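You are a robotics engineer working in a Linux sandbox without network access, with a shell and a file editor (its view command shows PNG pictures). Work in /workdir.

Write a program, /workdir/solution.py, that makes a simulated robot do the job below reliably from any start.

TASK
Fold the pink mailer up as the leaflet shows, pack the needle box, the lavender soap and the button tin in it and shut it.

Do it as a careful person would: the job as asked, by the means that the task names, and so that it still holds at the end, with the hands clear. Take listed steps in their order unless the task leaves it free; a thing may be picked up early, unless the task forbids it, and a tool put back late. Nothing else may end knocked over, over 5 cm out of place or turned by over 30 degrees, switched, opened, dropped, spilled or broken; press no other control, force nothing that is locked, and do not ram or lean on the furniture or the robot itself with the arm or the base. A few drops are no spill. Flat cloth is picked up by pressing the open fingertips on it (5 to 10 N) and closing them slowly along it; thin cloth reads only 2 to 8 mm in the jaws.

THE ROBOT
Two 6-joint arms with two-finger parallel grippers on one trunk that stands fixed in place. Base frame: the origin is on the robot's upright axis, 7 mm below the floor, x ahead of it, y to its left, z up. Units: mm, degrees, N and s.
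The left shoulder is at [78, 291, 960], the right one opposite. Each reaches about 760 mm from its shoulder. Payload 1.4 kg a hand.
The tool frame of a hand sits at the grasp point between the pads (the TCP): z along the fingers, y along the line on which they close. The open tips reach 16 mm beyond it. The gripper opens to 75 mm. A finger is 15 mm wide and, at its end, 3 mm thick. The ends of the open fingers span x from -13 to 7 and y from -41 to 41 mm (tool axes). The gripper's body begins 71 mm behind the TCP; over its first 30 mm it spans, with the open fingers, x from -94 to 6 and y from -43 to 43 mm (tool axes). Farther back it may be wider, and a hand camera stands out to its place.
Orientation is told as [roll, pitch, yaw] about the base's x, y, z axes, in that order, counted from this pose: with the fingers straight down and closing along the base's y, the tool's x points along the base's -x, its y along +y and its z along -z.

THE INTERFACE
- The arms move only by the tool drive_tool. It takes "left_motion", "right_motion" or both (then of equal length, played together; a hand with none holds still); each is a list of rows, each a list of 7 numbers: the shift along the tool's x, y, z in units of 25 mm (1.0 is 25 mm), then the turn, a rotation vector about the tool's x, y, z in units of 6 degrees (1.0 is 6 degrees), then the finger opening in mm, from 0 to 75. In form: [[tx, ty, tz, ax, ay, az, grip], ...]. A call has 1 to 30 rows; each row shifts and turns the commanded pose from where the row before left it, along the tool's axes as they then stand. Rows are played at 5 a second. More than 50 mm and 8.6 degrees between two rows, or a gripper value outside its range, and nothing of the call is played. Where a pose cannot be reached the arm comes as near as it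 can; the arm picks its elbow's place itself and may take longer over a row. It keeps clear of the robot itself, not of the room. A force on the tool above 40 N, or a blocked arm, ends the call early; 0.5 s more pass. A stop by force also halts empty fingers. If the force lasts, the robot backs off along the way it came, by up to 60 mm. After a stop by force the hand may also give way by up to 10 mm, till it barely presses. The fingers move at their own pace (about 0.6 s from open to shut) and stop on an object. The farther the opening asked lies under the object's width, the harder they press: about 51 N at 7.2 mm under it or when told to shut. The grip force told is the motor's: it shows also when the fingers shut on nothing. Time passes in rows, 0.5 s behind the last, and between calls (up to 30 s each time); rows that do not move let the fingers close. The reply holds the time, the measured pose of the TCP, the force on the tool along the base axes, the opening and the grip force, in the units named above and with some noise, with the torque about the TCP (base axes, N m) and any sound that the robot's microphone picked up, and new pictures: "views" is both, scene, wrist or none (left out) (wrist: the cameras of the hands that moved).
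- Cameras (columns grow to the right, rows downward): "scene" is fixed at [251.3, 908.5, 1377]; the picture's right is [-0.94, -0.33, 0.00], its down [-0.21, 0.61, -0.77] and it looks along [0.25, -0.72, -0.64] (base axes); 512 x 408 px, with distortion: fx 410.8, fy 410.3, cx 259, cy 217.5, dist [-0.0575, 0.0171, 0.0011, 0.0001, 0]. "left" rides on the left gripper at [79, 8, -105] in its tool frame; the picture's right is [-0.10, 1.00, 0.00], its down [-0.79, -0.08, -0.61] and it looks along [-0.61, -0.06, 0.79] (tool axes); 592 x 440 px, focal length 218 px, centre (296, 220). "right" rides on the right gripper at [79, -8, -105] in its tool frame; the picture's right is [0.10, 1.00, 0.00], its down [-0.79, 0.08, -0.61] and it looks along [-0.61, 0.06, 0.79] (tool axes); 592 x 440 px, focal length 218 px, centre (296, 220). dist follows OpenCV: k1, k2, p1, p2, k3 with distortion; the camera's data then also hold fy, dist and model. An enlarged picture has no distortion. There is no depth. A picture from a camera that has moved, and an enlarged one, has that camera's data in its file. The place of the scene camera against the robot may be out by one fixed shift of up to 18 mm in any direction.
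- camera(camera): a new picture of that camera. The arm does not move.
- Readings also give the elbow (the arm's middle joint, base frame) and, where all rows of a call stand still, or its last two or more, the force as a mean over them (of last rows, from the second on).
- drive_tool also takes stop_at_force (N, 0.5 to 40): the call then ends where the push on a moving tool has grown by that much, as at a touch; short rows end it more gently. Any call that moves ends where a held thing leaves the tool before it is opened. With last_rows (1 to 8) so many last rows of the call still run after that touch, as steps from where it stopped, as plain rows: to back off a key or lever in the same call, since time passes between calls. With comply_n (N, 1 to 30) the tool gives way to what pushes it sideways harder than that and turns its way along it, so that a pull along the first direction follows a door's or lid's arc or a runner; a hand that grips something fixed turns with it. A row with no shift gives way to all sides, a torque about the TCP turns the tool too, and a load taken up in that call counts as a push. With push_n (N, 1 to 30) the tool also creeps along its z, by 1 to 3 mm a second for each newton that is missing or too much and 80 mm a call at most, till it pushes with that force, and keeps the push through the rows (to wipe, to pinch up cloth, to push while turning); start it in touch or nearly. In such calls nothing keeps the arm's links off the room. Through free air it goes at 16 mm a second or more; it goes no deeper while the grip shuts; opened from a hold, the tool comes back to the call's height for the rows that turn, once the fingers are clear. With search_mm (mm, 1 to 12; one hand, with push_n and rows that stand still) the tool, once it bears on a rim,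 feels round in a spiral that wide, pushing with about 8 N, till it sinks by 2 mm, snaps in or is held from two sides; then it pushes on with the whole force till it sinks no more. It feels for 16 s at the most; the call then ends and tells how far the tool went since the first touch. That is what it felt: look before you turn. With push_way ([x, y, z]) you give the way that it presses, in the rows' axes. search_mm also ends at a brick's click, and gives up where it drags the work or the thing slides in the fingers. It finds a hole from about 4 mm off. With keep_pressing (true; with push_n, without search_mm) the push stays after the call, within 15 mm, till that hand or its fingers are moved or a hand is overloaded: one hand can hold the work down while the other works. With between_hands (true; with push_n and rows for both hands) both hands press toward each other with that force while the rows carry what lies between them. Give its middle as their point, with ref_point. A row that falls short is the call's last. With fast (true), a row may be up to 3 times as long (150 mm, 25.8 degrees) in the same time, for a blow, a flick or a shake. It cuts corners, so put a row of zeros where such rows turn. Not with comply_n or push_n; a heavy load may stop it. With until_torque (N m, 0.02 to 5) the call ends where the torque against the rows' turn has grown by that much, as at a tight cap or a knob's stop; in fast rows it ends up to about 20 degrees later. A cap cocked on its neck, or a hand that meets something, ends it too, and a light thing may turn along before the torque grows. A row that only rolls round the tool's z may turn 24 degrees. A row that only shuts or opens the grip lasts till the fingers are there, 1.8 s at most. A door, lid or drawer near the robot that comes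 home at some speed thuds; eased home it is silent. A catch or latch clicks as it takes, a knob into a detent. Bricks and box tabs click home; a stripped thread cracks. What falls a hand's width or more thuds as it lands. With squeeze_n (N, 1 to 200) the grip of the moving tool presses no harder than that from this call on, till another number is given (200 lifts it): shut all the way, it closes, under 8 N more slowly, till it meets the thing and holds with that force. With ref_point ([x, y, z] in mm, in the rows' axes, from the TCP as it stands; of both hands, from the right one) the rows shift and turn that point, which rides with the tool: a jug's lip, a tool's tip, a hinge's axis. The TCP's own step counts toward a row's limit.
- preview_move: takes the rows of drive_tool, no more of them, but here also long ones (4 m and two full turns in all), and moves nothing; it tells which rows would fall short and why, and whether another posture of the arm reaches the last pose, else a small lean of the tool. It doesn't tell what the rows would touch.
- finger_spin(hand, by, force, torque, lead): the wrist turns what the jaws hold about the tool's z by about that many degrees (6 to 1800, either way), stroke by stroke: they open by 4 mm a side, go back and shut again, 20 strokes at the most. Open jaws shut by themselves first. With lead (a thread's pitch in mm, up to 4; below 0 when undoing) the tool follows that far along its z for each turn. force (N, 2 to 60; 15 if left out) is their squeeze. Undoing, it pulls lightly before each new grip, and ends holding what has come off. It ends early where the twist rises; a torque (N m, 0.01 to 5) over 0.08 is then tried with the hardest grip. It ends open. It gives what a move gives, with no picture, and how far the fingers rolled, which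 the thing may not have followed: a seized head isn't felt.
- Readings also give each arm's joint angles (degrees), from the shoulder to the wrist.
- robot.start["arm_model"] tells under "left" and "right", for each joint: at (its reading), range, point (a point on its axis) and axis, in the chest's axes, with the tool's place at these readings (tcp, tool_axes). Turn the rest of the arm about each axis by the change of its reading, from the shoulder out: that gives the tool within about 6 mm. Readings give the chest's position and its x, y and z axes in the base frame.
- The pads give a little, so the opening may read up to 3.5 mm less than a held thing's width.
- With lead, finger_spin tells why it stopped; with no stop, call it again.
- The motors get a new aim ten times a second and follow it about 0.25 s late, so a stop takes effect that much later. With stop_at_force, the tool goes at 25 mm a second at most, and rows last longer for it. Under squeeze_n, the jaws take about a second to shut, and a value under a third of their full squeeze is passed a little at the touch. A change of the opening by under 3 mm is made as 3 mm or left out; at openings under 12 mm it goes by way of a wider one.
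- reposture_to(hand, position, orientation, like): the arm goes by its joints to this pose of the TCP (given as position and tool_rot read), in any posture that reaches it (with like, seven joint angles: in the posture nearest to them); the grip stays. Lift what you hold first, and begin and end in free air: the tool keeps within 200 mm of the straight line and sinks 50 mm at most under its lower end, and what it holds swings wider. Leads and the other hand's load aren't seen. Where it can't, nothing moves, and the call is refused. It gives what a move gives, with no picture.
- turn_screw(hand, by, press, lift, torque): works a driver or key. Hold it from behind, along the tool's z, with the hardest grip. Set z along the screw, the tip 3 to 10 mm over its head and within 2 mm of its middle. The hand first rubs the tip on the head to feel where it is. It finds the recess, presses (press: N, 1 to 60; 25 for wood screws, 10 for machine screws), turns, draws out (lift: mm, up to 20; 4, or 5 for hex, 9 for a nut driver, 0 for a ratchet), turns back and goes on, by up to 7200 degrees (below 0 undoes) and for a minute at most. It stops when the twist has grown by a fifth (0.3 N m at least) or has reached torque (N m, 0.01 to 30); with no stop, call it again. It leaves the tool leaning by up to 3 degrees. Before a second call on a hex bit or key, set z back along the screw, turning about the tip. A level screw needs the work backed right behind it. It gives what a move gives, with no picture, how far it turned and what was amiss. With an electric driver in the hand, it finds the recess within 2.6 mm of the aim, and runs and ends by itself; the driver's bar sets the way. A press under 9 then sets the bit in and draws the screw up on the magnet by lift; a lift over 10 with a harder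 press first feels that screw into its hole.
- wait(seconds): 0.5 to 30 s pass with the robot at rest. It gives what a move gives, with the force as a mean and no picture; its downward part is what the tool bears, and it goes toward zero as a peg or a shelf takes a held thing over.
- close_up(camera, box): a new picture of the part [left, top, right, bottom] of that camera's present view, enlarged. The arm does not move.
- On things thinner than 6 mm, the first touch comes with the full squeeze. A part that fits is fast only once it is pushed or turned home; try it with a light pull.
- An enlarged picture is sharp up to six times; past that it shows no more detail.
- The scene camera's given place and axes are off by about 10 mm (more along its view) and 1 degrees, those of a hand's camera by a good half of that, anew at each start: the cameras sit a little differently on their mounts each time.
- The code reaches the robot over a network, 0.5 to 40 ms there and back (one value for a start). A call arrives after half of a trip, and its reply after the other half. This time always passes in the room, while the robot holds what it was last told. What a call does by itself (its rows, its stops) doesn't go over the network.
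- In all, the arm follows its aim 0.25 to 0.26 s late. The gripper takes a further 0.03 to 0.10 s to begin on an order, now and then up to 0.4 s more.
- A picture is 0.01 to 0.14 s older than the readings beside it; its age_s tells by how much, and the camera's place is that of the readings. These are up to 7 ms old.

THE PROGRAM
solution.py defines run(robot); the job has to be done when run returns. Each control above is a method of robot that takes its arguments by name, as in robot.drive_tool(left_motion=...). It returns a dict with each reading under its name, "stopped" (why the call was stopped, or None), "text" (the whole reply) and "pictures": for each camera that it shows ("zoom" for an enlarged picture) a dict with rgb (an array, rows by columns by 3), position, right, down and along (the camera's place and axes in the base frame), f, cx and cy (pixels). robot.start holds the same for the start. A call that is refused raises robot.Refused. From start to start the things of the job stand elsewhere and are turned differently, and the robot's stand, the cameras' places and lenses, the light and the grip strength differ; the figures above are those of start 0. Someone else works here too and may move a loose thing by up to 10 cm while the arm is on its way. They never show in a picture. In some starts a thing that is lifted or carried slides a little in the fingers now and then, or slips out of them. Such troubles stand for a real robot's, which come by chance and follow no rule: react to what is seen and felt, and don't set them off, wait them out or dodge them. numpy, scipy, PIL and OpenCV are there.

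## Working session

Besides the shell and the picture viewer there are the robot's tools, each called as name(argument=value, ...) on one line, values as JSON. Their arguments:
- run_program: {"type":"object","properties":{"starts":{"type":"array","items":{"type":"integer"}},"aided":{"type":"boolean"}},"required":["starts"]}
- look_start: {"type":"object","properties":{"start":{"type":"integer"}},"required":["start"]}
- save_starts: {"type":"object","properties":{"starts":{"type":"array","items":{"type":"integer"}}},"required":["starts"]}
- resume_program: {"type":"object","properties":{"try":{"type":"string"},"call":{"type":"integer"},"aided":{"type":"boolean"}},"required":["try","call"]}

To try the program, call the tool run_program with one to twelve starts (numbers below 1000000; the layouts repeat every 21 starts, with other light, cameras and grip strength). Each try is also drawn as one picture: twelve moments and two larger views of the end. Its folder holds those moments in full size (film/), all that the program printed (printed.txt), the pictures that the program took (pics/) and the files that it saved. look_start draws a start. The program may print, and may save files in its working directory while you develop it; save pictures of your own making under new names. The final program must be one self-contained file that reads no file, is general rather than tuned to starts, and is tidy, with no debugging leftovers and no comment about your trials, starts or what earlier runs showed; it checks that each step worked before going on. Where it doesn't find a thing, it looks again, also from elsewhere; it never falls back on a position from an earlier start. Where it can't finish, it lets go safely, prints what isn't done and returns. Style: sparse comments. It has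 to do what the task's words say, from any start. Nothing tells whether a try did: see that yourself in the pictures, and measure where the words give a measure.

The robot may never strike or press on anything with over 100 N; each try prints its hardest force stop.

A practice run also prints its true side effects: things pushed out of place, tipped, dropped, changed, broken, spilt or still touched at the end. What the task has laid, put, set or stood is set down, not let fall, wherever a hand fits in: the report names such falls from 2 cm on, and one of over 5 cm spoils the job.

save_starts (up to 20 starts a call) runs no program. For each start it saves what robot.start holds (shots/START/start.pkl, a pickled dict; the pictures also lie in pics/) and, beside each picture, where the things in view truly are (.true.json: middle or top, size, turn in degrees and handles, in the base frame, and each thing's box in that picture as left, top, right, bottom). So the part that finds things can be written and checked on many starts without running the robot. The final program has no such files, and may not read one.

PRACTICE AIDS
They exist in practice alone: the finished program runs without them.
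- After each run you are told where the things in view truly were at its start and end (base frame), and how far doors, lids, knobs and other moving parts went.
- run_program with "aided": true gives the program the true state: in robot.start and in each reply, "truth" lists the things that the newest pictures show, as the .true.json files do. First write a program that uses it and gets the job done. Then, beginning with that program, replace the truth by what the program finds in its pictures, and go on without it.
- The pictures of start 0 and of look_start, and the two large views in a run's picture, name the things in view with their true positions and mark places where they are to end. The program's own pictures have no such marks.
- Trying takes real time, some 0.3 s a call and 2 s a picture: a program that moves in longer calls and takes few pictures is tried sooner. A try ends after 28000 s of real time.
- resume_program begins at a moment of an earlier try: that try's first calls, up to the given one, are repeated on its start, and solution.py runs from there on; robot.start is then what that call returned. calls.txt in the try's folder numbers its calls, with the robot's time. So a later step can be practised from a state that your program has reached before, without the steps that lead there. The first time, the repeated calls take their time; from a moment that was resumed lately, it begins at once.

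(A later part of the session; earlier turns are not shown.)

```bash
cd /workdir && cat src/10_base.py src/20_arm.py src/30_model.py
```

```text
"""Fold the pink mailer, pack the three things in it and shut it.

Lengths are in mm, angles in degrees, forces in N. The mailer's own axes are u (along its
length), v (from the front wall to the lid) and w (up), counted from the middle of its floor.
"""
import itertools

import cv2
import numpy as np
from scipy import ndimage
from scipy.spatial import distance
from scipy.spatial.transform import Rotation


class Trouble(Exception):
    """A step did not work."""


def vec(*values):
    return np.array(values, float)


X, Y, Z = np.eye(3)
DOWN = np.diag([-1.0, 1.0, -1.0])


def cos(angle):
    return np.cos(np.radians(angle))


def sin(angle):
    return np.sin(np.radians(angle))


def unit(v):
    return v / max(np.linalg.norm(v), 1e-9)


def heading(angle):
    return vec(cos(angle), sin(angle), 0)


def bearing(v):
    return np.degrees(np.arctan2(v[1], v[0]))


def wrap(angle):
    return (angle + 180) % 360 - 180


def turn(vector):
    """The matrix of a rotation vector."""
    return cv2.Rodrigues(np.radians(np.asarray(vector, float)))[0]


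def turn_of(matrix):
    return Rotation.from_matrix(matrix).as_rotvec(degrees=True)


def spin(axis, angles):
    """The matrices of turns about one axis."""
    x, y, z = axis
    twist, angles = np.array([[0, -z, y], [z, 0, -x], [-y, x, 0]]), np.radians(angles)[..., None, None]
    return np.eye(3) + np.sin(angles) * twist + (1 - np.cos(angles)) * (twist @ twist)


def angle_to(ways, way):
    return np.degrees(np.arccos(np.clip(ways @ unit(way), -1, 1)))


def attitude(fingers, camera_side):
    """Tool axes with the fingers along one way and the camera toward another."""
    z = unit(fingers)
    x = unit(camera_side - z * (camera_side @ z))
    return np.stack([x, np.cross(z, x), z], 1)


# ---------------------------------------------------------------- kinematics

SHOULDER = {'left': vec(60, 300, 960), 'right': vec(60, -300, 960)}
UPPER_ARM, FOREARM, WRIST = 264.0, np.hypot(60, 245), 74.0
TIP = vec(-2, 0, 16)
WRIST_TO_TIP = vec(44, 0, 166.5) + TIP
JOINT_LOW = vec(-148, -88, 2, -88, -88, -118)
JOINT_HIGH = vec(148, 118, 175, 88, 88, 118)
LINK_WEIGHTS = vec(0, 31, 9, 4, 4.1, 0)


def chain(side, q):
    """The fingertips' place, the tool's axes and each joint's (point, axis), for one posture or many."""
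    q = np.moveaxis(q, -1, 0)
    axes = spin(Z, q[0])
    point = SHOULDER[side] + 20 * axes[..., 0]
    joints = [(SHOULDER[side], Z)]
    for angle, link in zip(q[1:4], (UPPER_ARM * Z, vec(-60, 0, 245), WRIST * Z)):
        joints.append((point, axes[..., 1]))
        axes = axes @ spin(Y, angle)
        point = point + axes @ link
    joints.append((point, -axes[..., 0]))
    axes = axes @ spin(-X, q[4]) @ spin(Z, q[5])
    joints.append((point, axes[..., 2]))
    return point + axes @ WRIST_TO_TIP, axes, joints


def solve(side, tip, axes):
    """Joint angles for one pose or many, and the degrees left to the nearest limit (below 0: out of reach)."""
    x, y, z = np.moveaxis(tip - axes @ WRIST_TO_TIP - SHOULDER[side], -1, 0)
    swing = np.arctan2(y, x)
    axes = spin(-Z, np.degrees(swing)) @ axes
    pitch = np.arctan2(axes[..., 0, 2], axes[..., 2, 2]) % (2 * np.pi)
    r, h = np.hypot(x, y) - 20 - WRIST * np.sin(pitch), z - WRIST * np.cos(pitch)
    stretch = (r * r + h * h - UPPER_ARM ** 2 - FOREARM ** 2) / (2 * UPPER_ARM * FOREARM)
    bend = np.arccos(np.clip(stretch, -1, 1))
    lift = np.arctan2(r, h) - np.arctan2(FOREARM * np.sin(bend), UPPER_ARM + FOREARM * np.cos(bend))
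    elbow = bend + np.arctan2(60, 245)
    axes = spin(-Y, np.degrees(pitch)) @ axes
    sway, roll = np.arctan2(axes[..., 1, 2], axes[..., 2, 2]), np.arctan2(-axes[..., 0, 1], axes[..., 0, 0])
    q = np.degrees(np.stack([swing, lift, elbow, pitch - lift - elbow, sway, roll], -1))
    slack = np.degrees(bend) - 12 - 100 * np.maximum(stretch - 1, 0)
    return q, np.minimum(np.minimum(q - JOINT_LOW, JOINT_HIGH - q).min(-1), slack)


def torques(side, q, push, finger=0):
    """The joints' torques (N m) that press with a fingertip, which lies some way along the tool's y."""
    tip, axes, joints = chain(side, q)
    tip = tip + finger * axes[..., 1]
    return np.stack([(np.cross(tip - point, push) * axis).sum(-1) for point, axis in joints], -1) / 1000


def own_weight(side, q):
    """The joints' torques (N m) that bear the arm."""
    _, axes, joints = chain(side, q)
    points, ways = np.array(joints).transpose(1, 0, 2)
    links = np.array([0 * Z, *np.diff(points[1:5], axis=0), 100 * axes[:, 2], 0 * Z]) * LINK_WEIGHTS[:, None]
    return (np.cross(np.cumsum(links[::-1], 0)[::-1], Z) * ways).sum(1) / 1000


# ---------------------------------------------------------------- arms

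STIFFNESS = vec(80, 80, 80, 10, 10, 10)
TYPICAL_LAG, GEAR_LOSS = vec(0.37, 0.65, 0.6, 0.52, 0.7, 0.6), 0.16
TIP_MARKS = np.array([[3.0, -38.7, 14.5], [3.0, 38.7, 14.5]])


class Arm:
    """One arm. Its poses are true poses of the fingertips: joint offsets and friction are made up for."""

    def __init__(self, side, reply):
        self.side = side
        self.offsets = np.zeros(6)
        self.mount = np.zeros(6)
        self.lag, self.sag = TYPICAL_LAG.copy(), np.zeros(6)
        self.read(reply)
        self.grip, self.finger = self.width, 0
        self.restart()

    def read(self, reply):
        axes = Rotation.from_euler('xyz', reply[self.side + '_tool_rot'], degrees=True).as_matrix() @ DOWN
        self.reading = np.array(reply[self.side + '_position'], float) + axes @ TIP, axes
        self.q = solve(self.side, *self.reading)[0]
        self.felt = np.array(reply[self.side + '_contact_force'], float)
        self.width = float(reply[self.side + '_width'])

    def restart(self):
        self.command = self.reading
        self.aim = self.pose
        self.push, self.way, self.trim = np.zeros(3), np.zeros(6), np.zeros(6)

    @property
    def pose(self):
        return chain(self.side, self.q + self.offsets)[:2]

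    @property
    def tip(self):
        return self.pose[0]

    def pressing(self, way):
        """How hard the fingertips press one way, from how far they lag behind their aim."""
        levers = torques(self.side, self.q, way)
        return self.push @ way + (self.aim[0] - self.tip) @ way / (1000 * levers @ (levers / STIFFNESS))

    def joints_for(self, tip, axes):
        q, slack = solve(self.side, tip, axes)
        q = q - self.offsets
        return q, np.minimum(slack + 2, np.minimum(q - JOINT_LOW, JOINT_HIGH - q).min(-1))

    def slack(self, tip, axes):
        return self.joints_for(tip, axes)[1]

    def plan(self, path):
        """One state for each row along waypoints that may name at, axes, push, grip, step and rows."""
        (tip, axes), push, grip, way, trim = self.aim, self.push, self.grip, self.way, self.trim
        last, command, finger, states = self.joints_for(tip, axes)[0], self.command, self.finger, []
        for point in path:
            shift, swing = point.get('at', tip) - tip, turn_of(axes.T @ point.get('axes', axes))
            more, grip, finger = point.get('push', push) - push, point.get('grip', grip), point.get('finger', finger)
            count = int(np.ceil(max(point.get('rows', 1), np.linalg.norm(shift) / point.get('step', 25),
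                                    np.linalg.norm(swing) / 7.5)))
            for _ in range(count):
                tip, axes, push = tip + shift / count, axes @ turn(swing / count), push + more / count
                q, slack = self.joints_for(tip, axes)
                way = np.clip(way + (q - last) / 0.12, -1, 1)
                trim, last = trim * np.exp(-abs(q - last) / 2), q
                loads = torques(self.side, q, push, finger), own_weight(self.side, q)
                press, weight = np.degrees(loads / STIFFNESS)
                target = q + (self.lag + GEAR_LOSS * abs(press + weight)) * way + self.sag + trim + press
                if slack < 0:
                    raise Trouble(f'the {self.side} hand does not reach {tip.round()}')
                target = np.clip(target, np.maximum(JOINT_LOW + 0.7, [-180, -180, 20, -180, -180, -180]),
                                 JOINT_HIGH - 0.7)
                for row, command in rows_between(command, chain(self.side, target)[:2]):
                    states.append(dict(row=row + [float(grip)], command=command, aim=(tip, axes),
                                       push=push, grip=grip, finger=finger, way=way, trim=trim))
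        return states

    def adopt(self, state):
        for name in ('command', 'aim', 'push', 'grip', 'finger', 'way', 'trim'):
            setattr(self, name, state[name])

    def nudge(self):
        """Lean on the joints that stuck short of the aim."""
        error = self.joints_for(*self.aim)[0] - self.q
        off = abs(error) > vec(0.08, 0.08, 0.1, 0.15, 0.2, 0.5)
        leaning = np.sign(error) * self.way > 0.9
        self.trim = np.where(off, np.where(leaning, np.clip(self.trim + 0.7 * error, -1, 1), 0), self.trim)
        self.way = np.where(off, np.sign(error), self.way)


def rows_between(start, end):
    tcp, axes = start[0] - start[1] @ TIP, start[1]
    shift, swing = end[0] - end[1] @ TIP - tcp, turn_of(axes.T @ end[1])
    count = int(max(np.linalg.norm(shift) / 49, np.linalg.norm(swing) / 8.4)) + 1
    for _ in range(count):
        row = [*(axes.T @ shift / count / 25).tolist(), *(swing / count / 6).tolist()]
        tcp, axes = tcp + shift / count, axes @ turn(swing / count)
        yield row, (tcp + axes @ TIP, axes)


class Rig:
    """The robot: both arms and the cameras."""

    def __init__(self, robot):
        self.robot = robot
        self.left, self.right = self.arms = Arm('left', robot.start), Arm('right', robot.start)
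        self.scene_mount = np.zeros(6)
        self.reply = robot.start

    def other(self, arm):
        return self.right if arm is self.left else self.left

    def take(self, reply):
        self.reply = reply
        for arm in self.arms:
            arm.read(reply)

    def move(self, arm, *path, **options):
        self.move_together({arm: path}, **options)

    def move_together(self, paths, **options):
        plans = {arm: arm.plan(path) for arm, path in paths.items()}
        length = max(len(plan) for plan in plans.values())
        for plan in plans.values():
            plan += [dict(plan[-1], row=[0.0] * 6 + plan[-1]['row'][6:])] * (length - len(plan))
        for first in range(0, length, 30):
            motion = {arm.side + '_motion': [state['row'] for state in plan[first:first + 30]]
                      for arm, plan in plans.items()}
            self.take(self.robot.drive_tool(**motion, **options))
            for arm, plan in plans.items():
                arm.adopt(plan[first:first + 30][-1])
            hitch = self.reply['stopped'] or ''.join(self.reply[key] for key in self.reply if 'out of reach' in key)
            if hitch:
                for arm in plans:
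                    arm.restart()
                raise Trouble(hitch)

    def settle(self, arm, within=1.2, tries=3):
        for _ in range(tries):
            if np.linalg.norm(arm.tip - arm.aim[0]) < within:
                return
            arm.nudge()
            self.move(arm, {})

    def view(self, arm=None, box=None):
        """A new picture from a hand's camera, or else from the scene camera."""
        name = arm.side if arm else 'scene'
        if box is None:
            picture = self.robot.camera(camera=name)['pictures'][name]
        else:
            picture = self.robot.close_up(camera=name, box=[int(edge) for edge in box])['pictures']['zoom']
        return View(picture, self, arm)


# ---------------------------------------------------------------- the mailer's shape

CARD = 2.8
HALF_LENGTH, HALF_DEPTH, HEIGHT = 98.4, 56.5, 73.0


def both_halves(half):
    return half + [(-u, v) for u, v in reversed(half)]


def cut_blank():
    """The panels of the flat blank, parents first: name -> (parent, point on the crease, its axis, outline)."""
    ear = [(95, 60), (144.5, 60), (148.4, 64), (148.4, 111.7), (123.3, 125.8), (95, 127.5)]
    wing = [(87, 132.7), (98.8, 134.3), (109, 138), (118, 143.2), (130.5, 153.3), (142, 165.4),
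            (152.3, 179.5), (152.3, 210.7), (87, 234)]
    panels = {
        'floor': (None, (0, 0), X, both_halves([(98.4, -56.5), (98.4, 56.5)])),
        'front': ('floor', (0, -56.5), -X, both_halves([(4, -119), (9.7, -124), (11.3, -129.3),
                                                        (95, -129.3), (95, -56.5)])),
        'back': ('floor', (0, 56.5), X, both_halves([(95, 56.5), (95, 129.8)])),
        'lid': ('back', (0, 129.8), X, both_halves([(87, 129.8), (87, 239.4)])),
        'tuck': ('lid', (0, 239.4), X, both_halves([(83.3, 239.4), (83.3, 285), (82, 293), (76.5, 301.3),
                                                    (69.5, 305.9), (61, 307.5)])),
    }
    for s in (-1, 1):
        for name, parent, crease, outline in (
                ('front ear', 'front', 95, [(u, -v) for u, v in reversed(ear)]),
                ('back ear', 'back', 95, ear),
                ('wing', 'lid', 87, wing),
                ('outer', 'floor', 98.4, [(98.4, -58), (171.4, -58), (171.4, 58), (98.4, 58)]),
                ('top', ('outer', s), 171.4, [(171.4, -54), (178.2, -54), (178.2, 54), (171.4, 54)]),
                ('inner', ('top', s), 178.2, [(178.2, -53.7), (251, -50.8), (251, -41), (254.3, -39),
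                                              (254.3, -21), (251, -19), (251, 19), (254.3, 21),
                                              (254.3, 39), (251, 41), (251, 50.8), (178.2, 53.7)])):
            panels[name, s] = (parent, (s * crease, 0), -s * Y, [(s * u, v) for u, v in outline[::s]])
    return {name: (parent, vec(*pivot, 0), axis, np.array(outline, float))
            for name, (parent, pivot, axis, outline) in panels.items()}


PANELS = cut_blank()
NAMES = list(PANELS)
CREASES = NAMES[1:]


def edge_samples(spacing=5.0):
    """Points along the panels' outlines: panel number, place and outward way in the flat blank."""
    samples = []
    for number, (_, _, _, outline) in enumerate(PANELS.values()):
        for a, b in zip(outline, np.roll(outline, -1, 0)):
            count = int(np.linalg.norm(b - a) / spacing)
            along = unit(b - a)
            samples += [(number, *(a + (b - a) * (i + 0.5) / count), 0, along[1], -along[0], 0)
                        for i in range(count)]
    samples = np.array(samples)
    return samples[:, 0].astype(int), samples[:, 1:4], samples[:, 4:]


def panel_chart():
    """The flat blank at 2 px/mm, each panel drawn with its number."""
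    chart = np.full((1400, 1400), 255, np.uint8)
    for number, (_, _, _, outline) in enumerate(PANELS.values()):
        cv2.fillPoly(chart, [np.round(outline * 2 + 700).astype(np.int32)], number)
    return chart


EDGE_PANEL, EDGE_POINT, EDGE_OUTWARD = edge_samples()
CHART = panel_chart()
CHART_GAPS = np.array([ndimage.distance_transform_edt(CHART[::2, ::2] != number) for number in range(len(NAMES))],
                      np.float32)


class Mailer:
    """Where the mailer is and how far each crease is folded."""

    def __init__(self, state):
        self.state = np.array(state, float)  # x, y, z, yaw, roll about the front crease, the creases

    @property
    def centre(self):
        return self.state[:3].copy()

    @property
    def table(self):
        return self.state[2] - CARD / 2

    @property
    def yaw(self):
        return self.state[3]

    @property
    def pose(self):
        return self.state[[0, 1, 3]]

    @property
    def axes(self):
        return turn(Z * self.yaw)

    def __getitem__(self, crease):
        return self.state[5 + CREASES.index(crease)]

    def __setitem__(self, crease, angle):
        self.state[5 + CREASES.index(crease)] = angle

    def folded(self, angles):
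        copy = Mailer(self.state)
        for crease, angle in angles.items():
            copy[crease] = angle
        return copy

    def moved(self, x, y, yaw):
        return Mailer([x, y, self.state[2], yaw, *self.state[4:]])

    def rolled(self, angle):
        """The mailer with its front wall flat on the table and all the rest raised about that crease."""
        copy = self.folded({'front': angle})
        copy.state[4] = angle
        return copy

    def at(self, u, v, w):
        return self.centre + self.axes @ vec(u, v, w)

    def way(self, u, v, w=0):
        return self.axes @ vec(u, v, w)

    def local(self, point):
        return (point - self.centre) @ self.axes

    def placements(self):
        """For each panel, the turn and the shift that take it from the flat blank to its place."""
        turns = [self.axes @ turn(X * self.state[4])]
        shifts = [self.at(0, -HALF_DEPTH, 0) + HALF_DEPTH * turns[0][:, 1]]
        for name, angle in zip(CREASES, self.state[5:]):
            parent, pivot, axis, _ = PANELS[name]
            i, fold = NAMES.index(parent), turn(axis * angle)
            turns.append(turns[i] @ fold)
            shifts.append(shifts[i] + turns[i] @ (pivot - fold @ pivot))
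        return np.array(turns), np.array(shifts)

    def on(self, panel, u, v, w=0):
        """Where a point of the flat blank is now, and its panel's axes."""
        turns, shifts = self.placements()
        i = NAMES.index(panel)
        return shifts[i] + turns[i] @ vec(u, v, w), turns[i]

    def cast(self, eye, rays):
        """How far along each ray each panel is met (inf where it is missed)."""
        reach = np.full((len(NAMES), len(rays)), np.inf)
        for number, (axes, shift) in enumerate(zip(*self.placements())):
            start, way = (eye - shift) @ axes, rays @ axes
            far = -start[2] / np.where(abs(way[:, 2]) < 1e-9, 1e-9, way[:, 2])
            spot = np.clip((start[:2] + way[:, :2] * far[:, None]) * 2 + 700.5, 0, 1399).astype(int)
            met = (far > 0) & (CHART[spot[:, 1], spot[:, 0]] == number)
            reach[number, met] = far[met]
        return reach

    def distance(self, points, skip=()):
        """How far points are from the card."""
        least = np.full(points.shape[:-1], 75, np.float32)
        for name, gaps, axes, shift in zip(NAMES, CHART_GAPS, *self.placements()):
            if name not in skip:
                height = abs(points @ axes[:, 2] - shift @ axes[:, 2])
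                near = height < least
                u, v = np.clip((points[near] - shift) @ axes[:, :2] + 350.5, 0, 699).astype(int).T
                least[near] = np.minimum(least[near], np.hypot(gaps[v, u], height[near]))
        return least - CARD / 2
```

```bash
cd /workdir && cat src/45_plan.py src/50_survey.py
```

```text
# ---------------------------------------------------------------- keeping clear

def hand_balls():
    """Balls that fill the shut hand: place from the fingertips, radius, finger (-1, 0, 1) and room wanted."""
    balls = []
    for finger in (-1, 1):
        for back, radius, across in ((3, 1.5, [0]), (6, 1.7, [-1]), (9, 2, [-2]), (13, 2.4, [-11, -4, 3]),
                                     (18, 2.8, [-18, -7, 3]), (25, 3.5, [-26, -12, 2]), (34, 5, [-34, -17, 1]),
                                     (45, 7, [-42, -22, -1]), (58, 10, [-58, -32, -4]), (73, 12, [-79, -42, -5])):
            balls += [(x, finger * radius, -back, radius, finger, min(back * 0.2 - 0.5, 10)) for x in across]
    balls += [(x, y, -92, 14, 0, 10) for x in (-80, -55, -30, -5) for y in (-29, 0, 29)]
    balls += [(-42, 0, -back, 32, 0, 12) for back in (125, 155)]
    balls += [(x, 0, -128, 10, 0, 10) for x in (10, 30, 50)] + [(84, 0, -131, 23, 0, 10)]
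    return np.array(balls, float)


def all_attitudes():
    leans = [turn(heading(around) * tilt) for tilt in range(0, 101, 10)
             for around in np.linspace(0, 360, max(4 * round(6.4 * sin(tilt) + 0.45), 1), endpoint=False)]
    return (np.array(leans)[:, None] @ DOWN @ spin(Z, np.arange(0, 360, 15))).reshape(-1, 3, 3)


def pinching(normal, play=(0,)):
    """Attitudes that close along a way, give or take some degrees of twist."""
    first = np.roll(attitude(normal, Z + 0.001 * X), -1, 1)
    both = np.array([first, first @ spin(Z, 180)])
    return (both[:, None, None] @ spin(Y, np.arange(0, 360, 5))[:, None] @ spin(Z, vec(*play))).reshape(-1, 3, 3)


HAND = hand_balls()
BALL_RADIUS = np.r_[HAND[:, 3], 34, 40, 54, 52, 50, 48, 47, 47, 42, 42, 42, 50]
BALL_ROOM = np.r_[HAND[:, 5], [14] * 12]
BULKY, COARSE = BALL_RADIUS > 6, (BALL_RADIUS > 11) | (BALL_RADIUS < 1.6)
ATTITUDES = all_attitudes()
PLATE = vec(60, 0, 873), vec(125, 425, 22)


def balls(side, q, grip):
    tip, axes, joints = chain(side, q)
    hand = tip[..., None, :] + (HAND[:, :3] + np.outer(HAND[:, 4], Y) * grip / 2) @ np.swapaxes(axes, -1, -2)
    (shoulder, _), (elbow, across), (cuff, _), (wrist, motor) = joints[1:5]
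    crook = elbow + 0.06 * (cuff - elbow) + 0.22 * np.cross(cuff - elbow, across)
    links = [wrist, wrist + 64 * motor, *np.linspace(crook, cuff, 6), *np.linspace(shoulder, elbow, 5)[1:]]
    return np.concatenate([hand, np.stack(links, -2)], -2)


def leaning(side, q, push):
    """The posture to command for a push: the robot keeps that one, too, clear of itself."""
    return q + np.degrees(torques(side, q, push) / STIFFNESS) * (1 + GEAR_LOSS)


def sweep(arm, path):
    """The arm's balls along a path, as it goes and as it is commanded."""
    postures = []
    for point in path:
        for q in point['q'], leaning(arm.side, point['q'], point.get('push', 0 * Z)):
            if not postures or span(np.array(postures), q).min() > 4:
                postures.append(q)
    return list(balls(arm.side, np.array(postures), 20))


def box_distance(points, middle, half, axes=np.eye(3)):
    return np.linalg.norm(np.maximum(abs((points - middle) @ axes) - half, 0), axis=-1)


def jostling(points, others):
    """By how many mm an arm's balls are too near to the robot's plate or to the other arm's."""
    points, radius = points[..., COARSE, :], BALL_RADIUS[COARSE]
    gaps = box_distance(points, *PLATE) + 6
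    for other in others:
        apart = distance.cdist(other[COARSE], points.reshape(-1, 3)) - radius[:, None]
        gaps = np.minimum(gaps, apart.min(0).reshape(gaps.shape))
    return (20 + radius - gaps).max(-1) * 1.5


class Planner:
    """Finds postures and paths that keep the hands clear of the mailer, the table's things and each other."""

    def __init__(self, rig, table):
        self.rig, self.table = rig, table
        self.boxes = []
        self.chance = np.random.default_rng(0)

    def body(self, arm):
        return [balls(arm.side, solve(arm.side, *pose)[0], arm.grip) for pose in (arm.aim, arm.command)]

    def crowding(self, arm, q, grip, shapes, others, touch=(), least=0):
        """By how many mm each posture lacks the room it wants."""
        points = balls(arm.side, q, grip)
        gaps = points[..., 2] - self.table + 2
        for shape in shapes:
            gaps = np.minimum(gaps, shape.distance(points, touch))
            if touch:
                gaps[..., BULKY] = np.minimum(gaps[..., BULKY], shape.distance(points[..., BULKY, :]) + 8)
        for box in self.boxes:
            gaps = np.minimum(gaps, box_distance(points, *box))
        return np.maximum((np.maximum(BALL_ROOM, least) + BALL_RADIUS - gaps).max(-1), jostling(points, others))

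    def hindrance(self, arm, q, grip, point, others):
        """The cost of some postures at a stroke's point, from the room they lack and from how far they yield."""
        lack = self.crowding(arm, q + arm.offsets, grip, [point['shape'], *point.get('later', ())], others,
                             point.get('touch', ()))
        cost = np.zeros(len(q))
        fair = lack < 14
        if 'push' in point and fair.any():
            command = leaning(arm.side, q[fair], point['push'])
            lack[fair] = np.maximum(lack[fair], jostling(balls(arm.side, command, grip), others))
            over = np.maximum(np.maximum(JOINT_LOW - command, command - JOINT_HIGH) + 2, 0).sum(1)
            cost[fair] = (span(command, q[fair]) / 8) ** 2 + over ** 2
        return cost + np.maximum(lack, 0) ** 2 / 2

    def stroke(self, arm, points, others=(), limit=90):
        """Choose the hand's attitude at each point of a stroke; returns its cost and its waypoints.

        A point names at (a place, or a function of the attitudes) and the mailer's shape by then. It may
        name the attitudes allowed (options), a cost of them (wish) and the panels that the fingers may touch.
        """
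        layers, grip = [], 0
        for point in points:
            grip = point.get('grip', grip)
            axes = point.get('options', point['shape'].axes @ ATTITUDES)
            cost = point.get('wish', lambda _: 0)(axes) + np.zeros(len(axes))
            axes, cost = axes[cost < 25], cost[cost < 25]
            at = point['at'](axes) if callable(point['at']) else np.tile(point['at'], (len(axes), 1))
            q, slack = arm.joints_for(at, axes)
            cost += 3 / np.maximum(slack - 2, 0.1) + (q[:, 4] / 75) ** 8
            at, axes, q, cost = (values[slack > 3.5] for values in (at, axes, q, cost))
            before = np.zeros(len(q), int)
            if layers:
                _, last_axes, last_q, last_cost, _ = layers[-1]
                last_axes = point.get('turned', np.eye(3)) @ last_axes
                change = 12 * point.get('steady', 1) * (3 - axes.reshape(-1, 9) @ last_axes.reshape(-1, 9).T)
                change += last_cost + 99 * (abs(q[:, 5:] - last_q[:, 5]) > 70)
                before, cost = change.argmin(1), cost + change.min(1)
            order, enough = np.argsort(cost), limit
            for first in range(0, len(order), 100):
                batch = order[first:first + 100]
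                if cost[batch[0]] < enough:
                    cost[batch] += self.hindrance(arm, q[batch], grip, point, others)
                    enough = min(enough, cost[batch].min() + (0.01 if point is points[-1] else 20))
            if not (cost < enough).any():
                return np.inf, None
            layers.append([values[cost < enough] for values in (at, axes, q + arm.offsets, cost, before)])
        path, index = [], layers[-1][3].argmin()
        for point, (at, axes, q, _, before) in zip(points[::-1], layers[::-1]):
            path.insert(0, dict(point, at=at[index], axes=axes[index], q=q[index]))
            index = before[index]
        return layers[-1][3].min(), path

    def route(self, arm, goal, mailer, grip=None):
        """Waypoints through free air from the arm's aim to a posture."""
        ends, others = np.array([solve(arm.side, *arm.aim)[0], goal]), self.body(self.rig.other(arm))
        grip = arm.grip if grip is None else grip
        tight = self.crowding(arm, ends, grip, [mailer], others, least=10)

        def free(a, b):
            q = np.linspace(a, b, int(span(a, b).max() / 1.6) + 2)
            allowed = np.maximum((tight + 1 - span(q[..., None, :], ends) / 2).max(-1), -3)
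            return (self.crowding(arm, q, grip, [mailer], others, least=10) <= allowed).all(0)

        stops, trail = [ends[0]], self.connect(ends, free)
        while trail:
            reached = max(i for i, stop in enumerate(trail) if i == 0 or free(stops[-1], stop))
            stops, trail = stops + [trail[reached]], trail[reached + 1:]
        postures = np.vstack([np.linspace(a, b, int(span(a, b) / 6.5) + 2)[1:] for a, b in zip(stops, stops[1:])])
        tips, tools, _ = chain(arm.side, postures)
        return [dict(at=at, axes=axes, step=np.clip(at[2] - self.table, 6, 45), push=0 * Z, grip=grip)
                for at, axes in zip(tips, tools)]

    def connect(self, ends, free):
        """Grow a tree of free moves from each end till they meet; returns the postures after the first."""
        trees = [[[end]] for end in ends]
        for _ in range(60):
            tips = [np.array([branch[-1] for branch in tree]) for tree in trees]
            gaps = span(tips[0][:, None], tips[1]) * self.chance.uniform(0.4, 1, (len(tips[0]), len(tips[1])))
            near, far = np.unravel_index(np.argsort(gaps, axis=None)[:6], gaps.shape)
            for i in np.nonzero(free(tips[0][near], tips[1][far]))[0]:
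                return trees[0][near[i]][1:] + trees[1][far[i]][::-1]
            for tree, nodes in zip(trees, tips):
                lures = ends.mean(0) + [0, -15, 0, 0, 0, 0] + self.chance.normal(0, [25, 20, 25, 35, 35, 45], (25, 6))
                lures = np.clip(lures, np.maximum(JOINT_LOW + 6, [-180, -180, 35, -180, -180, -180]), JOINT_HIGH - 6)
                parents = span(lures[:, None], nodes).argmin(1)
                share = self.chance.uniform(4, 22, 25) / span(lures, nodes[parents])
                grown = nodes[parents] + (lures - nodes[parents]) * np.minimum(share, 1)[:, None]
                tree += [tree[parents[i]] + [grown[i]] for i in np.nonzero(free(nodes[parents], grown))[0][:10]]
        raise Trouble('a hand finds no free way')


def span(a, b):
    """The length of a move between two postures, in weighted degrees."""
    return np.linalg.norm((a - b) * [1.3, 1.2, 1.1, 0.9, 0.9, 0.9], axis=-1)


# ---------------------------------------------------------------- getting to know the place

USUAL_TABLE = 742.0
PARKED = {'left': vec(25, 5, 95, 70, 0, 0), 'right': vec(-25, 5, 95, 70, 0, 0)}


def by_joints(arm, q):
    """Waypoints from the arm's aim to a posture, straight in its joints."""
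    start = solve(arm.side, *arm.aim)[0]
    count = int(abs((q - start) * [2, 2, 2, 1.2, 1.2, 1]).max() / 5.5) + 2
    return [dict(zip(('at', 'axes'), chain(arm.side, each)[:2]), step=40) for each in np.linspace(start, q, count)[1:]]


def lookouts(arm, target, count):
    """Postures, as unlike as can be, from which the hand's camera looks down on a target."""
    chance, found = np.random.default_rng(0), []
    swing = bearing(target - SHOULDER[arm.side])
    for q in chance.uniform([swing - 45, -10, 40, 0, -40, -95], [swing + 45, 60, 125, 82, 40, 95], (20000, 6)):
        tip, axes, joints = chain(arm.side, q)
        eye, gaze = tip + axes @ vec(81, 0, -121), axes @ vec(-0.4, 0, 0.92)
        if (gaze[2] < -0.6 and 130 < tip[2] - target[2] < 300 and 230 < min(tip[0], eye[0])
                and max(tip[0], eye[0], joints[4][0][0]) < 540 and eye[2] - target[2] > 200
                and tip[1] * np.sign(SHOULDER[arm.side][1]) > -120
                and np.linalg.norm(eye + gaze * (target[2] - eye[2]) / gaze[2] - target) < 90):
            found.append(q)
            if len(found) == 150:
                break
    chosen = found[:1]
    while len(chosen) < min(count, len(found)):
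        gaps = np.linalg.norm((np.array(found)[:, None] - chosen) * [1.5, 1.5, 1, 1, 1, 0.5], axis=2)
        chosen.append(found[gaps.min(1).argmax()])
    return sorted(chosen, key=lambda q: q[5])


def survey(rig):
    """Find the blank, and calibrate both arms and all cameras on it."""
    pictures = rig.robot.start['pictures']
    views = [View(pictures['scene'], rig)] + [View(pictures[arm.side], rig, arm) for arm in rig.arms]
    blank, seen = find_blank(views, USUAL_TABLE)
    rig.move_together({arm: by_joints(arm, PARKED[arm.side]) for arm in rig.arms})
    views = [rig.view()]
    for arm in rig.arms:
        ways, errors = [], []
        for q in lookouts(arm, blank.at(0, 60, 0), 9):
            rig.move(arm, *by_joints(arm, q), dict(rows=2))
            ways.append(arm.way)
            errors.append(arm.joints_for(*arm.aim)[0] - arm.q)
            views.append(rig.view(arm))
        arm.lag += (np.array(ways) * errors).sum(0) / (len(ways) + 1)
        arm.sag += np.sum(errors, 0) / (len(ways) + 3)
        rig.move(arm, *by_joints(arm, PARKED[arm.side]))
    print(calibrate(rig, views, blank))
    for arm in rig.arms:
        arm.aim = chain(arm.side, PARKED[arm.side] + arm.offsets)[:2]
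    return blank, views
```

resume_program(try="044_start9", call=149, aided=true)

```text
start 9: the program ran to its end; ended at 410 s after 22 calls; force stops 0; side effects: swap box is still touched; swap box right inner is still touched; picture: runs/046_start9/film.png
truly, at the start (base frame, mm): pink mailer middle [438.0, -27.0, 732.0], turned -31.0 degrees; needle box middle [362.0, -337.0, 746.0], turned 101.0 degrees; pink mailer inside top [440.0, -24.0, 733.0], turned -31.0 degrees; lavender soap middle [268.0, -349.0, 747.0], turned 92.0 degrees; button tin middle [457.0, -325.0, 747.0], turned 97.0 degrees; narrow cream board middle [362.0, -337.0, 734.0], turned 97.0 degrees; pink mailer left front ear middle [287.0, -43.0, 732.0], turned to -0.0 degrees (shut 90.0, open 0.0); pink mailer left wall top middle [288.0, 64.0, 732.0], turned to 0.0 degrees (shut 90.0, open 0.0); pink mailer left outer wall middle [322.0, 43.0, 732.0], turned to -0.0 degrees (shut 90.0, open 0.0); pink mailer left inner wall middle [255.0, 84.0, 732.0], turned to 0.0 degrees (shut 90.0, open 0.0); pink mailer front wall middle [389.0, -107.0, 732.0], turned to 0.0 degrees (shut 90.0, open 0.0); pink mailer left back ear middle [383.0, 113.0, 732.0], turned to 0.0 degrees (shut 90.0, open 0.0); pink mailer right front ear middle [493.0, -168.0, 732.0], turned to -0.0 degrees (shut 90.0, open 0.0); pink mailer back wall middle [486.0, 52.0, 732.0], turned to -0.0 degrees (shut 90.0, open 0.0); pink mailer left lid wing middle [436.0, 189.0, 732.0], turned to 0.0 degrees (shut 90.0, open 0.0); pink mailer right outer wall middle [553.0, -98.0, 732.0], turned to -0.0 degrees (shut 90.0, open 0.0)
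truly, at the end (base frame, mm): pink mailer middle [428.0, 30.0, 732.0], turned -93.0 degrees; needle box middle [332.0, -343.0, 746.0], turned 101.0 degrees; pink mailer inside top [432.0, 30.0, 733.0], turned -93.0 degrees; lavender soap middle [268.0, -349.0, 747.0], turned 92.0 degrees; button tin middle [457.0, -325.0, 747.0], turned 97.0 degrees; pink mailer right inner wall middle [422.0, -70.0, 808.0], turned to 99.4 degrees (shut 90.0, open 0.0); pink mailer right front ear middle [383.0, -66.0, 771.0], turned to 81.4 degrees (shut 90.0, open 0.0); pink mailer front wall middle [365.0, 34.0, 767.0], turned to 78.7 degrees (shut 90.0, open 0.0); pink mailer right wall top middle [420.0, -104.0, 799.0], turned to 10.3 degrees (shut 90.0, open 0.0); pink mailer left front ear middle [379.0, 152.0, 768.0], turned to 17.1 degrees (shut 90.0, open 0.0); pink mailer left outer wall middle [436.0, 165.0, 732.0], turned to 0.0 degrees (shut 90.0, open 0.0); pink mailer right outer wall middle [421.0, -86.0, 764.0], turned to 61.2 degrees (shut 90.0, open 0.0); pink mailer left back ear middle [488.0, 130.0, 774.0], turned to 71.7 degrees (shut 90.0, open 0.0); pink mailer back wall middle [503.0, 26.0, 763.0], turned to 58.9 degrees (shut 90.0, open 0.0); pink mailer right back ear middle [476.0, -74.0, 775.0], turned to 76.1 degrees (shut 90.0, open 0.0); pink mailer left wall top middle [438.0, 205.0, 732.0], turned to -0.4 degrees (shut 90.0, open 0.0)
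truly, parts that move: pink mailer left front ear turns from 90 (shut) to 0 (open) degrees: -0 at the start, -0 to 17.1 on the way, 17.1 at the end; pink mailer left wall top turns from 90 (shut) to 0 (open) degrees: 0 at the start, -0.4 to 0 on the way, -0.4 at the end; pink mailer left outer wall turns from 90 (shut) to 0 (open) degrees: -0 at the start, -0 to -0 on the way, 0 at the end; pink mailer left inner wall turns from 90 (shut) to 0 (open) degrees: 0 at the start, 0 to 0 on the way, 0 at the end; pink mailer front wall turns from 90 (shut) to 0 (open) degrees: 0 at the start, 0 to 80.4 on the way, 78.7 at the end; pink mailer left back ear turns from 90 (shut) to 0 (open) degrees: 0 at the start, 0 to 71.8 on the way, 71.7 at the end; pink mailer right front ear turns from 90 (shut) to 0 (open) degrees: -0 at the start, -0 to 94.7 on the way, 81.4 at the end; pink mailer back wall turns from 90 (shut) to 0 (open) degrees: -0 at the start, -0 to 58.9 on the way, 58.9 at the end
   plan [27, 4] 0 (0, 'right', False)
4 roll r [164.6 -12.1  81.5] e [ 0.1 -4.1 -4. ] F [ 3.   3.6 -2.4]  T [426, 29, 732] y-94 front=80 back=58 fe-=17 be-=72 fe+=81 be+=76 o+=32 t+=12 i+=56
6 roll r [137.4 -13.3  67.4] e [-2.2 -5.3 -2.2] F [2.5 0.2 5. ] w71.8 T [426, 29, 732] y-94 o+=52 t+=14 i+=65
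8 roll r [97.7 -5.8 82.2] e [-9.3  2.2  9.5] F [ 0.8 -0.8 -2.9] w68.9 T [426, 29, 732] y-94 front=79 fe+=87 be+=84 o+=80 t+=11 i+=57
10 roll r [79.4  5.7 79.4] e [ 1.3 13.7 14.9] F [10.5 -3.5  9.4] w58.0 T [427, 29, 732] y-94 fe+=95 be+=92 o+=91 t+=9
12 roll r [77.9 24.9 85.9] e [-1.1 32.9 34.7] F [ 9.3 -1.7  5.8] w48.6 T [428, 30, 732] y-93 i+=60
14 roll r [76.5 41.7 89.4] e [-7.7 49.7 49.6] F [10.8 -1.7 10.1] w38.7 T [428, 30, 732] y-93 
16 roll r [52.4 14.5 63.3] e [-39.5  22.5  29.6] F [ 0.5 -0.8  3.2] w17.7 T [428, 30, 732] y-93 fe+=89 be+=88 o+=88 t+=13 i+=114
18 squeeze r [56.5 10.3 58.8] e [-35.4  18.3  25.2] F [ 0.3 -0.7  3.3]  T [428, 30, 732] y-93 i+=112
== state squeezed call 167
22 roll_side1 T [428, 30, 732] y-93 fe+=81 be+=76 o+=61 t+=10 i+=99
== state roll_side1 call 171
```

```bash
cd /workdir && ls runs/046_start9/ runs/046_start9/pics runs/046_start9/film; cat mont.py; python3 mont.py v/a.png 3 1.0 $(ls runs/046_start9/pics/*scene.png | head -9)
```

```text
runs/046_start9/:
calls.txt
film
film.png
pics
printed.txt
roll_side1.state
solution.py
squeezed.state

runs/046_start9/film:
00_386s.png
01_397s.png
02_398s.png
03_400s.png
04_402s.png
05_402s.png
06_402s.png
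07_403s.png
08_405s.png
09_407s.png
10_410s.png
11_410s.png

runs/046_start9/pics:
193_right.json
193_right.png
197_scene.json
197_scene.png
199_scene.json
199_scene.png
201_scene.json
201_scene.png
203_scene.json
203_scene.png
205_scene.json
205_scene.png
207_scene.json
207_scene.png
209_scene.json
209_scene.png
211_scene.json
211_scene.png
213_scene.json
213_scene.png
214_left.json
214_left.png
215_right.json
215_right.png
import sys
from PIL import Image
def mont(files,out,cols=3,scale=1.0):
    ims=[Image.open(f).convert('RGB') for f in files]
    w=max(i.width for i in ims);h=max(i.height for i in ims)
    rows=(len(ims)+cols-1)//cols
    W=Image.new('RGB',(w*cols,h*rows))
    for k,i in enumerate(ims): W.paste(i,(w*(k%cols),h*(k//cols)))
    if scale!=1: W=W.resize((int(W.width*scale),int(W.height*scale)),Image.LANCZOS)
    W.save(out)
if __name__=='__main__':
    mont(sys.argv[4:],sys.argv[1],int(sys.argv[2]),float(sys.argv[3]))
```

View /workdir/runs/046_start9/film.png

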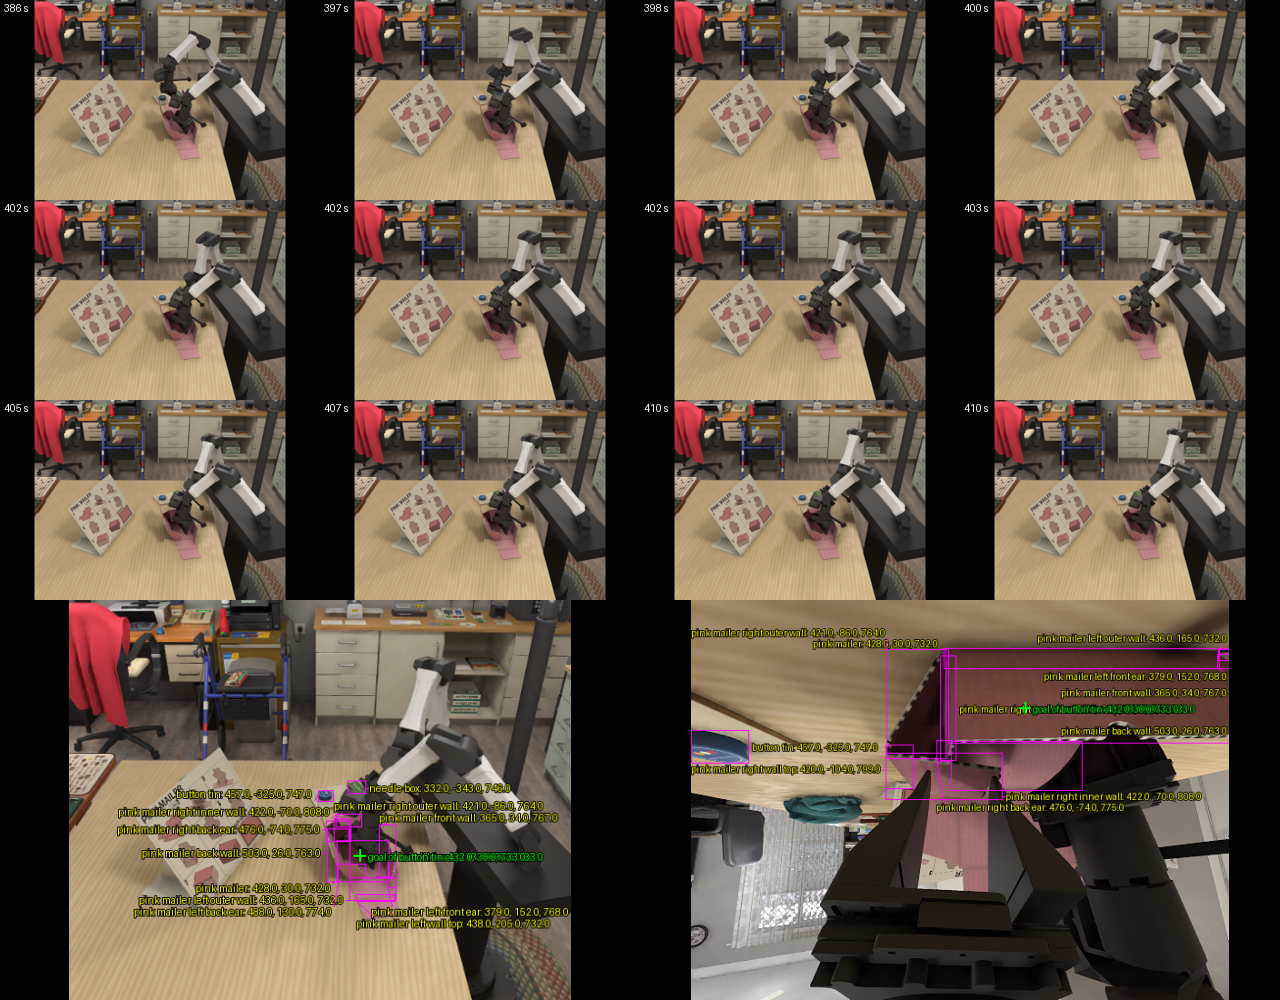

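```bash
cd /workdir && cat exp/dry.py; cat exp/off.py; cat exp/feas.py; cat runs/046_start9/calls.txt | tail -25 | cut -c1-200
```

```text
# dry run of solution.py against a kinematic fake (reach / typo check)
import sys,pickle,os
os.makedirs('/tmp/dry',exist_ok=True);os.chdir('/tmp/dry')
exec(open('/workdir/solution.py').read())
DRY=True
class Fake:
    class Refused(Exception): pass
    def __init__(s):
        s.start=pickle.load(open('/workdir/shots/19/start.pkl','rb'));s.r=dict(s.start);s.t=0
        s.P={h:[np.array(s.r[h+'_position'],float),Rotation.from_euler('xyz',s.r[h+'_tool_rot'],degrees=True).as_matrix()@DOWN] for h in('left','right')}
    def drive_tool(s,**k):
        for h in s.P:
            for row in k.get(h+'_motion',[]):
                p,R=s.P[h];s.P[h]=[p+R@np.array(row[:3])*25,R@turn(np.array(row[3:6])*6)];s.r[h+'_width']=row[6]
            s.r[h+'_position']=s.P[h][0];s.r[h+'_tool_rot']=Rotation.from_matrix(s.P[h][1]@DOWN).as_euler('xyz',degrees=True)
        s.t+=.5+.2*len(k.get('left_motion') or k.get('right_motion'));s.r['t']=s.t
        return dict(s.r)
    def camera(s,camera): return dict(s.r)
    def close_up(s,camera,box): return dict(s.r,pictures={'zoom':s.r['pictures'][camera]})
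fake=Fake();_ls=load_state
def load_state(rig,path):
    o=_ls(rig,path)
    for a in rig.arms: fake.P[a.side]=[a.command[0]-a.command[1]@TIP,a.command[1]]
    return o
def track(views,m,spread,*a,**k): return spread*0
if len(sys.argv)<2:
    def show(*a,**k): pass
run(fake);print('dry ok, sim time',round(fake.t))
exec(open('/tmp/l.py').read())
import glob
class _R: pass
def offline(run,state='cal'):
    d=glob.glob(f'/workdir/runs/{run:03d}_*')[0]
    r=_R();r.start=pickle.load(open('/workdir/shots/0/start.pkl','rb'));rig=Rig(r)
    return rig,load_state(rig,f'{d}/{state}.state'),d
def grid(ims,cols,name='/workdir/v/a.png',scale=1):
    h=max(i.shape[0] for i in ims);w=max(i.shape[1] for i in ims);o=np.zeros((h*((len(ims)+cols-1)//cols),w*cols,3),np.uint8)
    for k,i in enumerate(ims): o[k//cols*h:k//cols*h+i.shape[0],k%cols*w:k%cols*w+i.shape[1]]=i
    cv2.imwrite(name,cv2.resize(o,None,fx=scale,fy=scale,interpolation=cv2.INTER_AREA))
exec(open('/workdir/exp/off.py').read())
class Done(Exception): pass
def cost_of(step,pose,folds={},*args,verbose=False):
    r=_R();r.start=pickle.load(open('/workdir/shots/0/start.pkl','rb'));rig=Rig(r)
    m=Mailer([pose[0],pose[1],742,pose[2],0]+[0]*len(CREASES)).folded(folds);H=Job(rig,m);sh=H.share
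    def share(*a):
        raise Done(sh(*a))
    H.share=share
    try: getattr(H,step)(*args)
    except Done as d:
        n,arm,path,hold=d.args[0]
        if verbose:
            for p in (hold or [])+path: print(m.local(p['at']),'z',p['axes'][:,2]@m.axes,'x',p['axes'][:,0]@m.axes,p['q'].round())
    except Trouble: pass
147 386.1 s camera
148 386.1 s camera
149 386.1 s camera
150 393.3 s drive_tool
151 395.1 s drive_tool
152 396.7 s drive_tool
153 396.7 s camera
154 398.0 s drive_tool
155 398.0 s camera
156 399.7 s drive_tool
157 399.7 s camera
158 401.6 s drive_tool
159 401.6 s camera
160 402.5 s drive_tool
161 402.5 s camera
162 403.4 s drive_tool
163 403.4 s camera
164 404.7 s drive_tool
165 404.7 s camera
166 407.3 s drive_tool
167 407.3 s camera
168 409.6 s drive_tool
169 409.6 s camera
170 409.6 s camera
171 409.6 s camera
```

View /workdir/v/a.png

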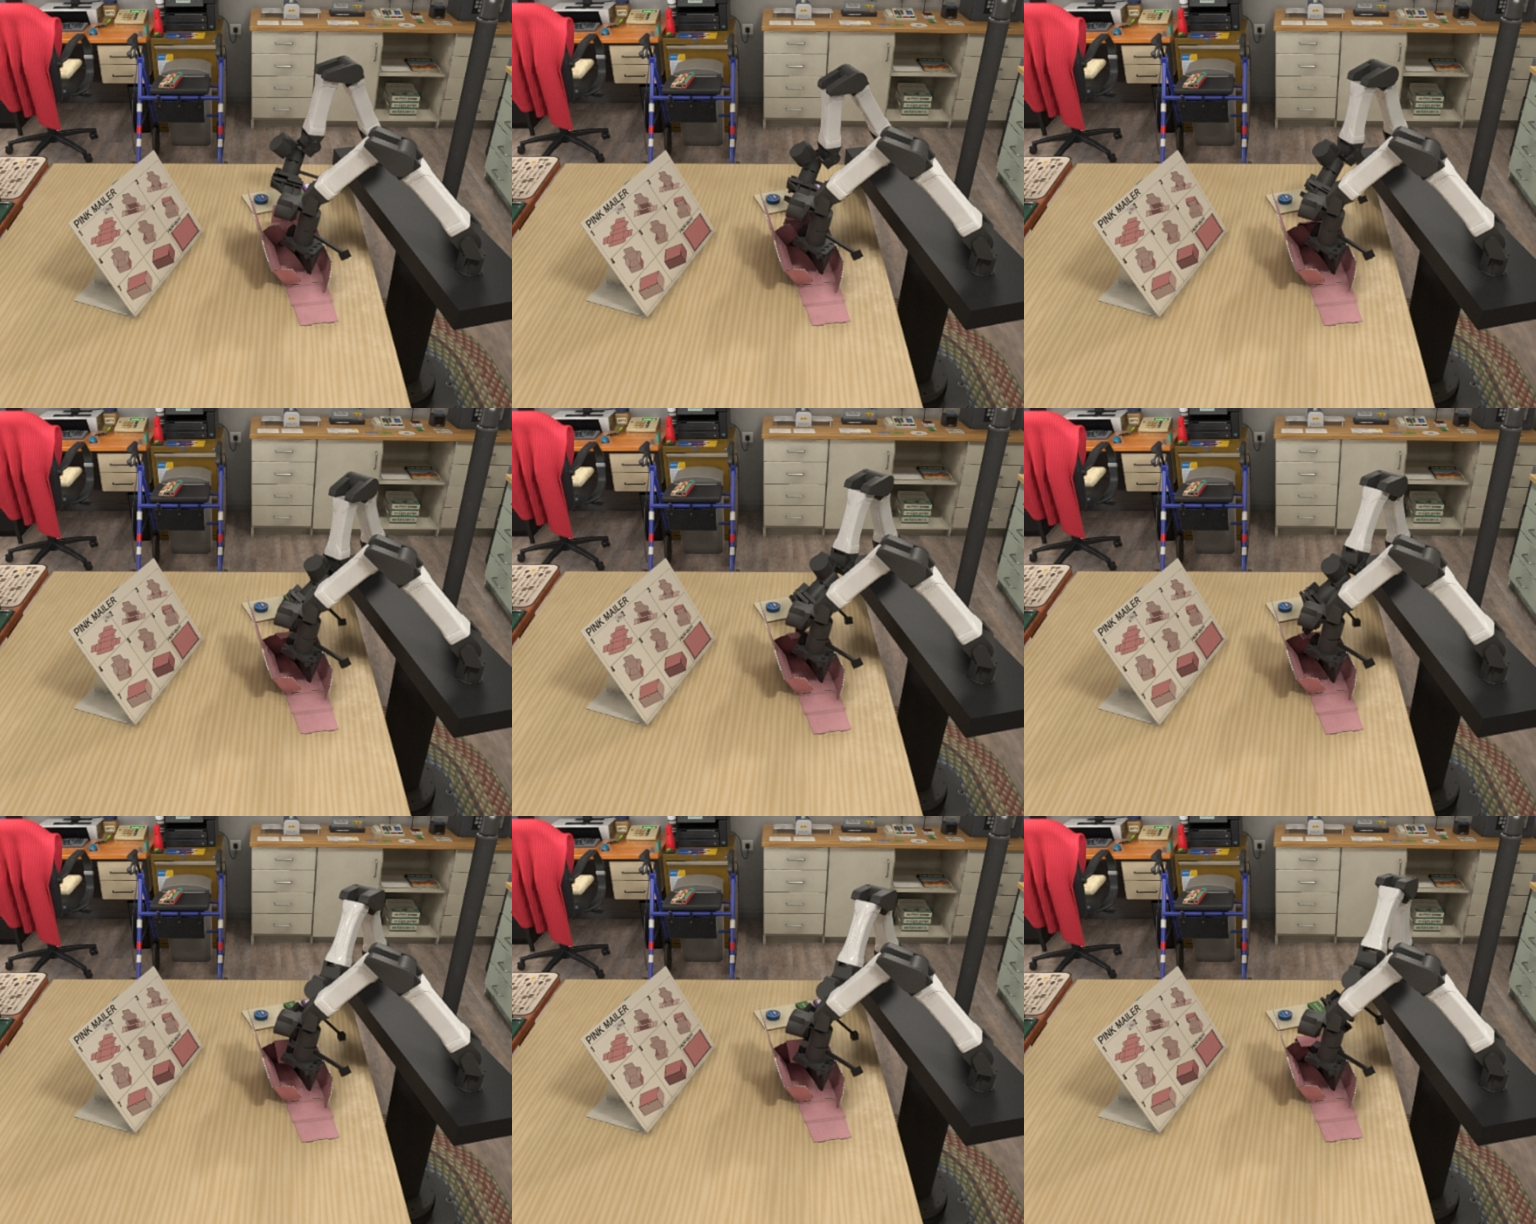

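```bash
cd /workdir && cat >> exp/dbg.py <<'EOF'
def plan_of(H,path):
    m=H.mailer
    for p in path: print('     ',m.local(p['at']),'z',p['axes'][:,2]@m.axes,'x',p['axes'][:,0]@m.axes,p['q'].round(),round(p.get('grip',-1)))
EOF
sed -i 's/^        self.follow(arm, path\[:-7\])/        plan_of(self, path)\n&/' src/70_job.py && ./build.sh exp/e24.py && python3 exp/dry.py
```

```text
   plan [27, 4] 0 (0, 'right', False)
      [235.4  -8.    0.3] z [-0.7  0.2 -0.6] x [-0.3 -1.  -0. ] [-10.  43. 126.  -5.  48.  18.] -1
      [223.3  -8.    5.6] z [-0.7  0.2 -0.6] x [-0.3 -1.  -0. ] [ -8.  42. 127.  -7.  48.  21.] -1
      [196.5  -8.   56.6] z [-0.7  0.2 -0.6] x [-0.3 -1.  -0. ] [ -3.  31. 129.  -3.  46.  27.] -1
      [164.5  -8.   85.5] z [-0.7  0.4 -0.5] x [-0.4 -0.9 -0.2] [  2.  25. 145. -36.  43.  42.] -1
      [139.6  -8.   69.6] z [-0.8  0.5 -0.4] x [-0.4 -0.9 -0.2] [  7.  34. 149. -60.  39.  52.] 72
      [107.   -8.   72.7] z [-0.6  0.6 -0.6] x [-0.4 -0.8 -0.4] [ 20.  24. 147. -45.  17.  50.] 68
      [78.1 -8.  64.4] z [-0.5  0.7 -0.5] x [-0.5 -0.7 -0.5] [ 31.  28. 148. -54.  -3.  53.] 58
      [79.  -8.  51.2] z [-0.4  0.6 -0.7] x [-0.3 -0.8 -0.6] [ 33.  25. 140. -34.  -5.  47.] 48
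      [84.1 -8.  39.8] z [-0.2  0.6 -0.7] x [-0.2 -0.8 -0.6] [ 37.  26. 133. -20. -16.  43.] 33
      [91.9 -8.  33.7] z [-0.1  0.6 -0.8] x [-0.1 -0.8 -0.6] [ 40.  29. 126.  -8. -25.  40.] 16
== state squeezed call 159
14 roll_side1 
== state roll_side1 call 163
dry ok, sim time 21
```

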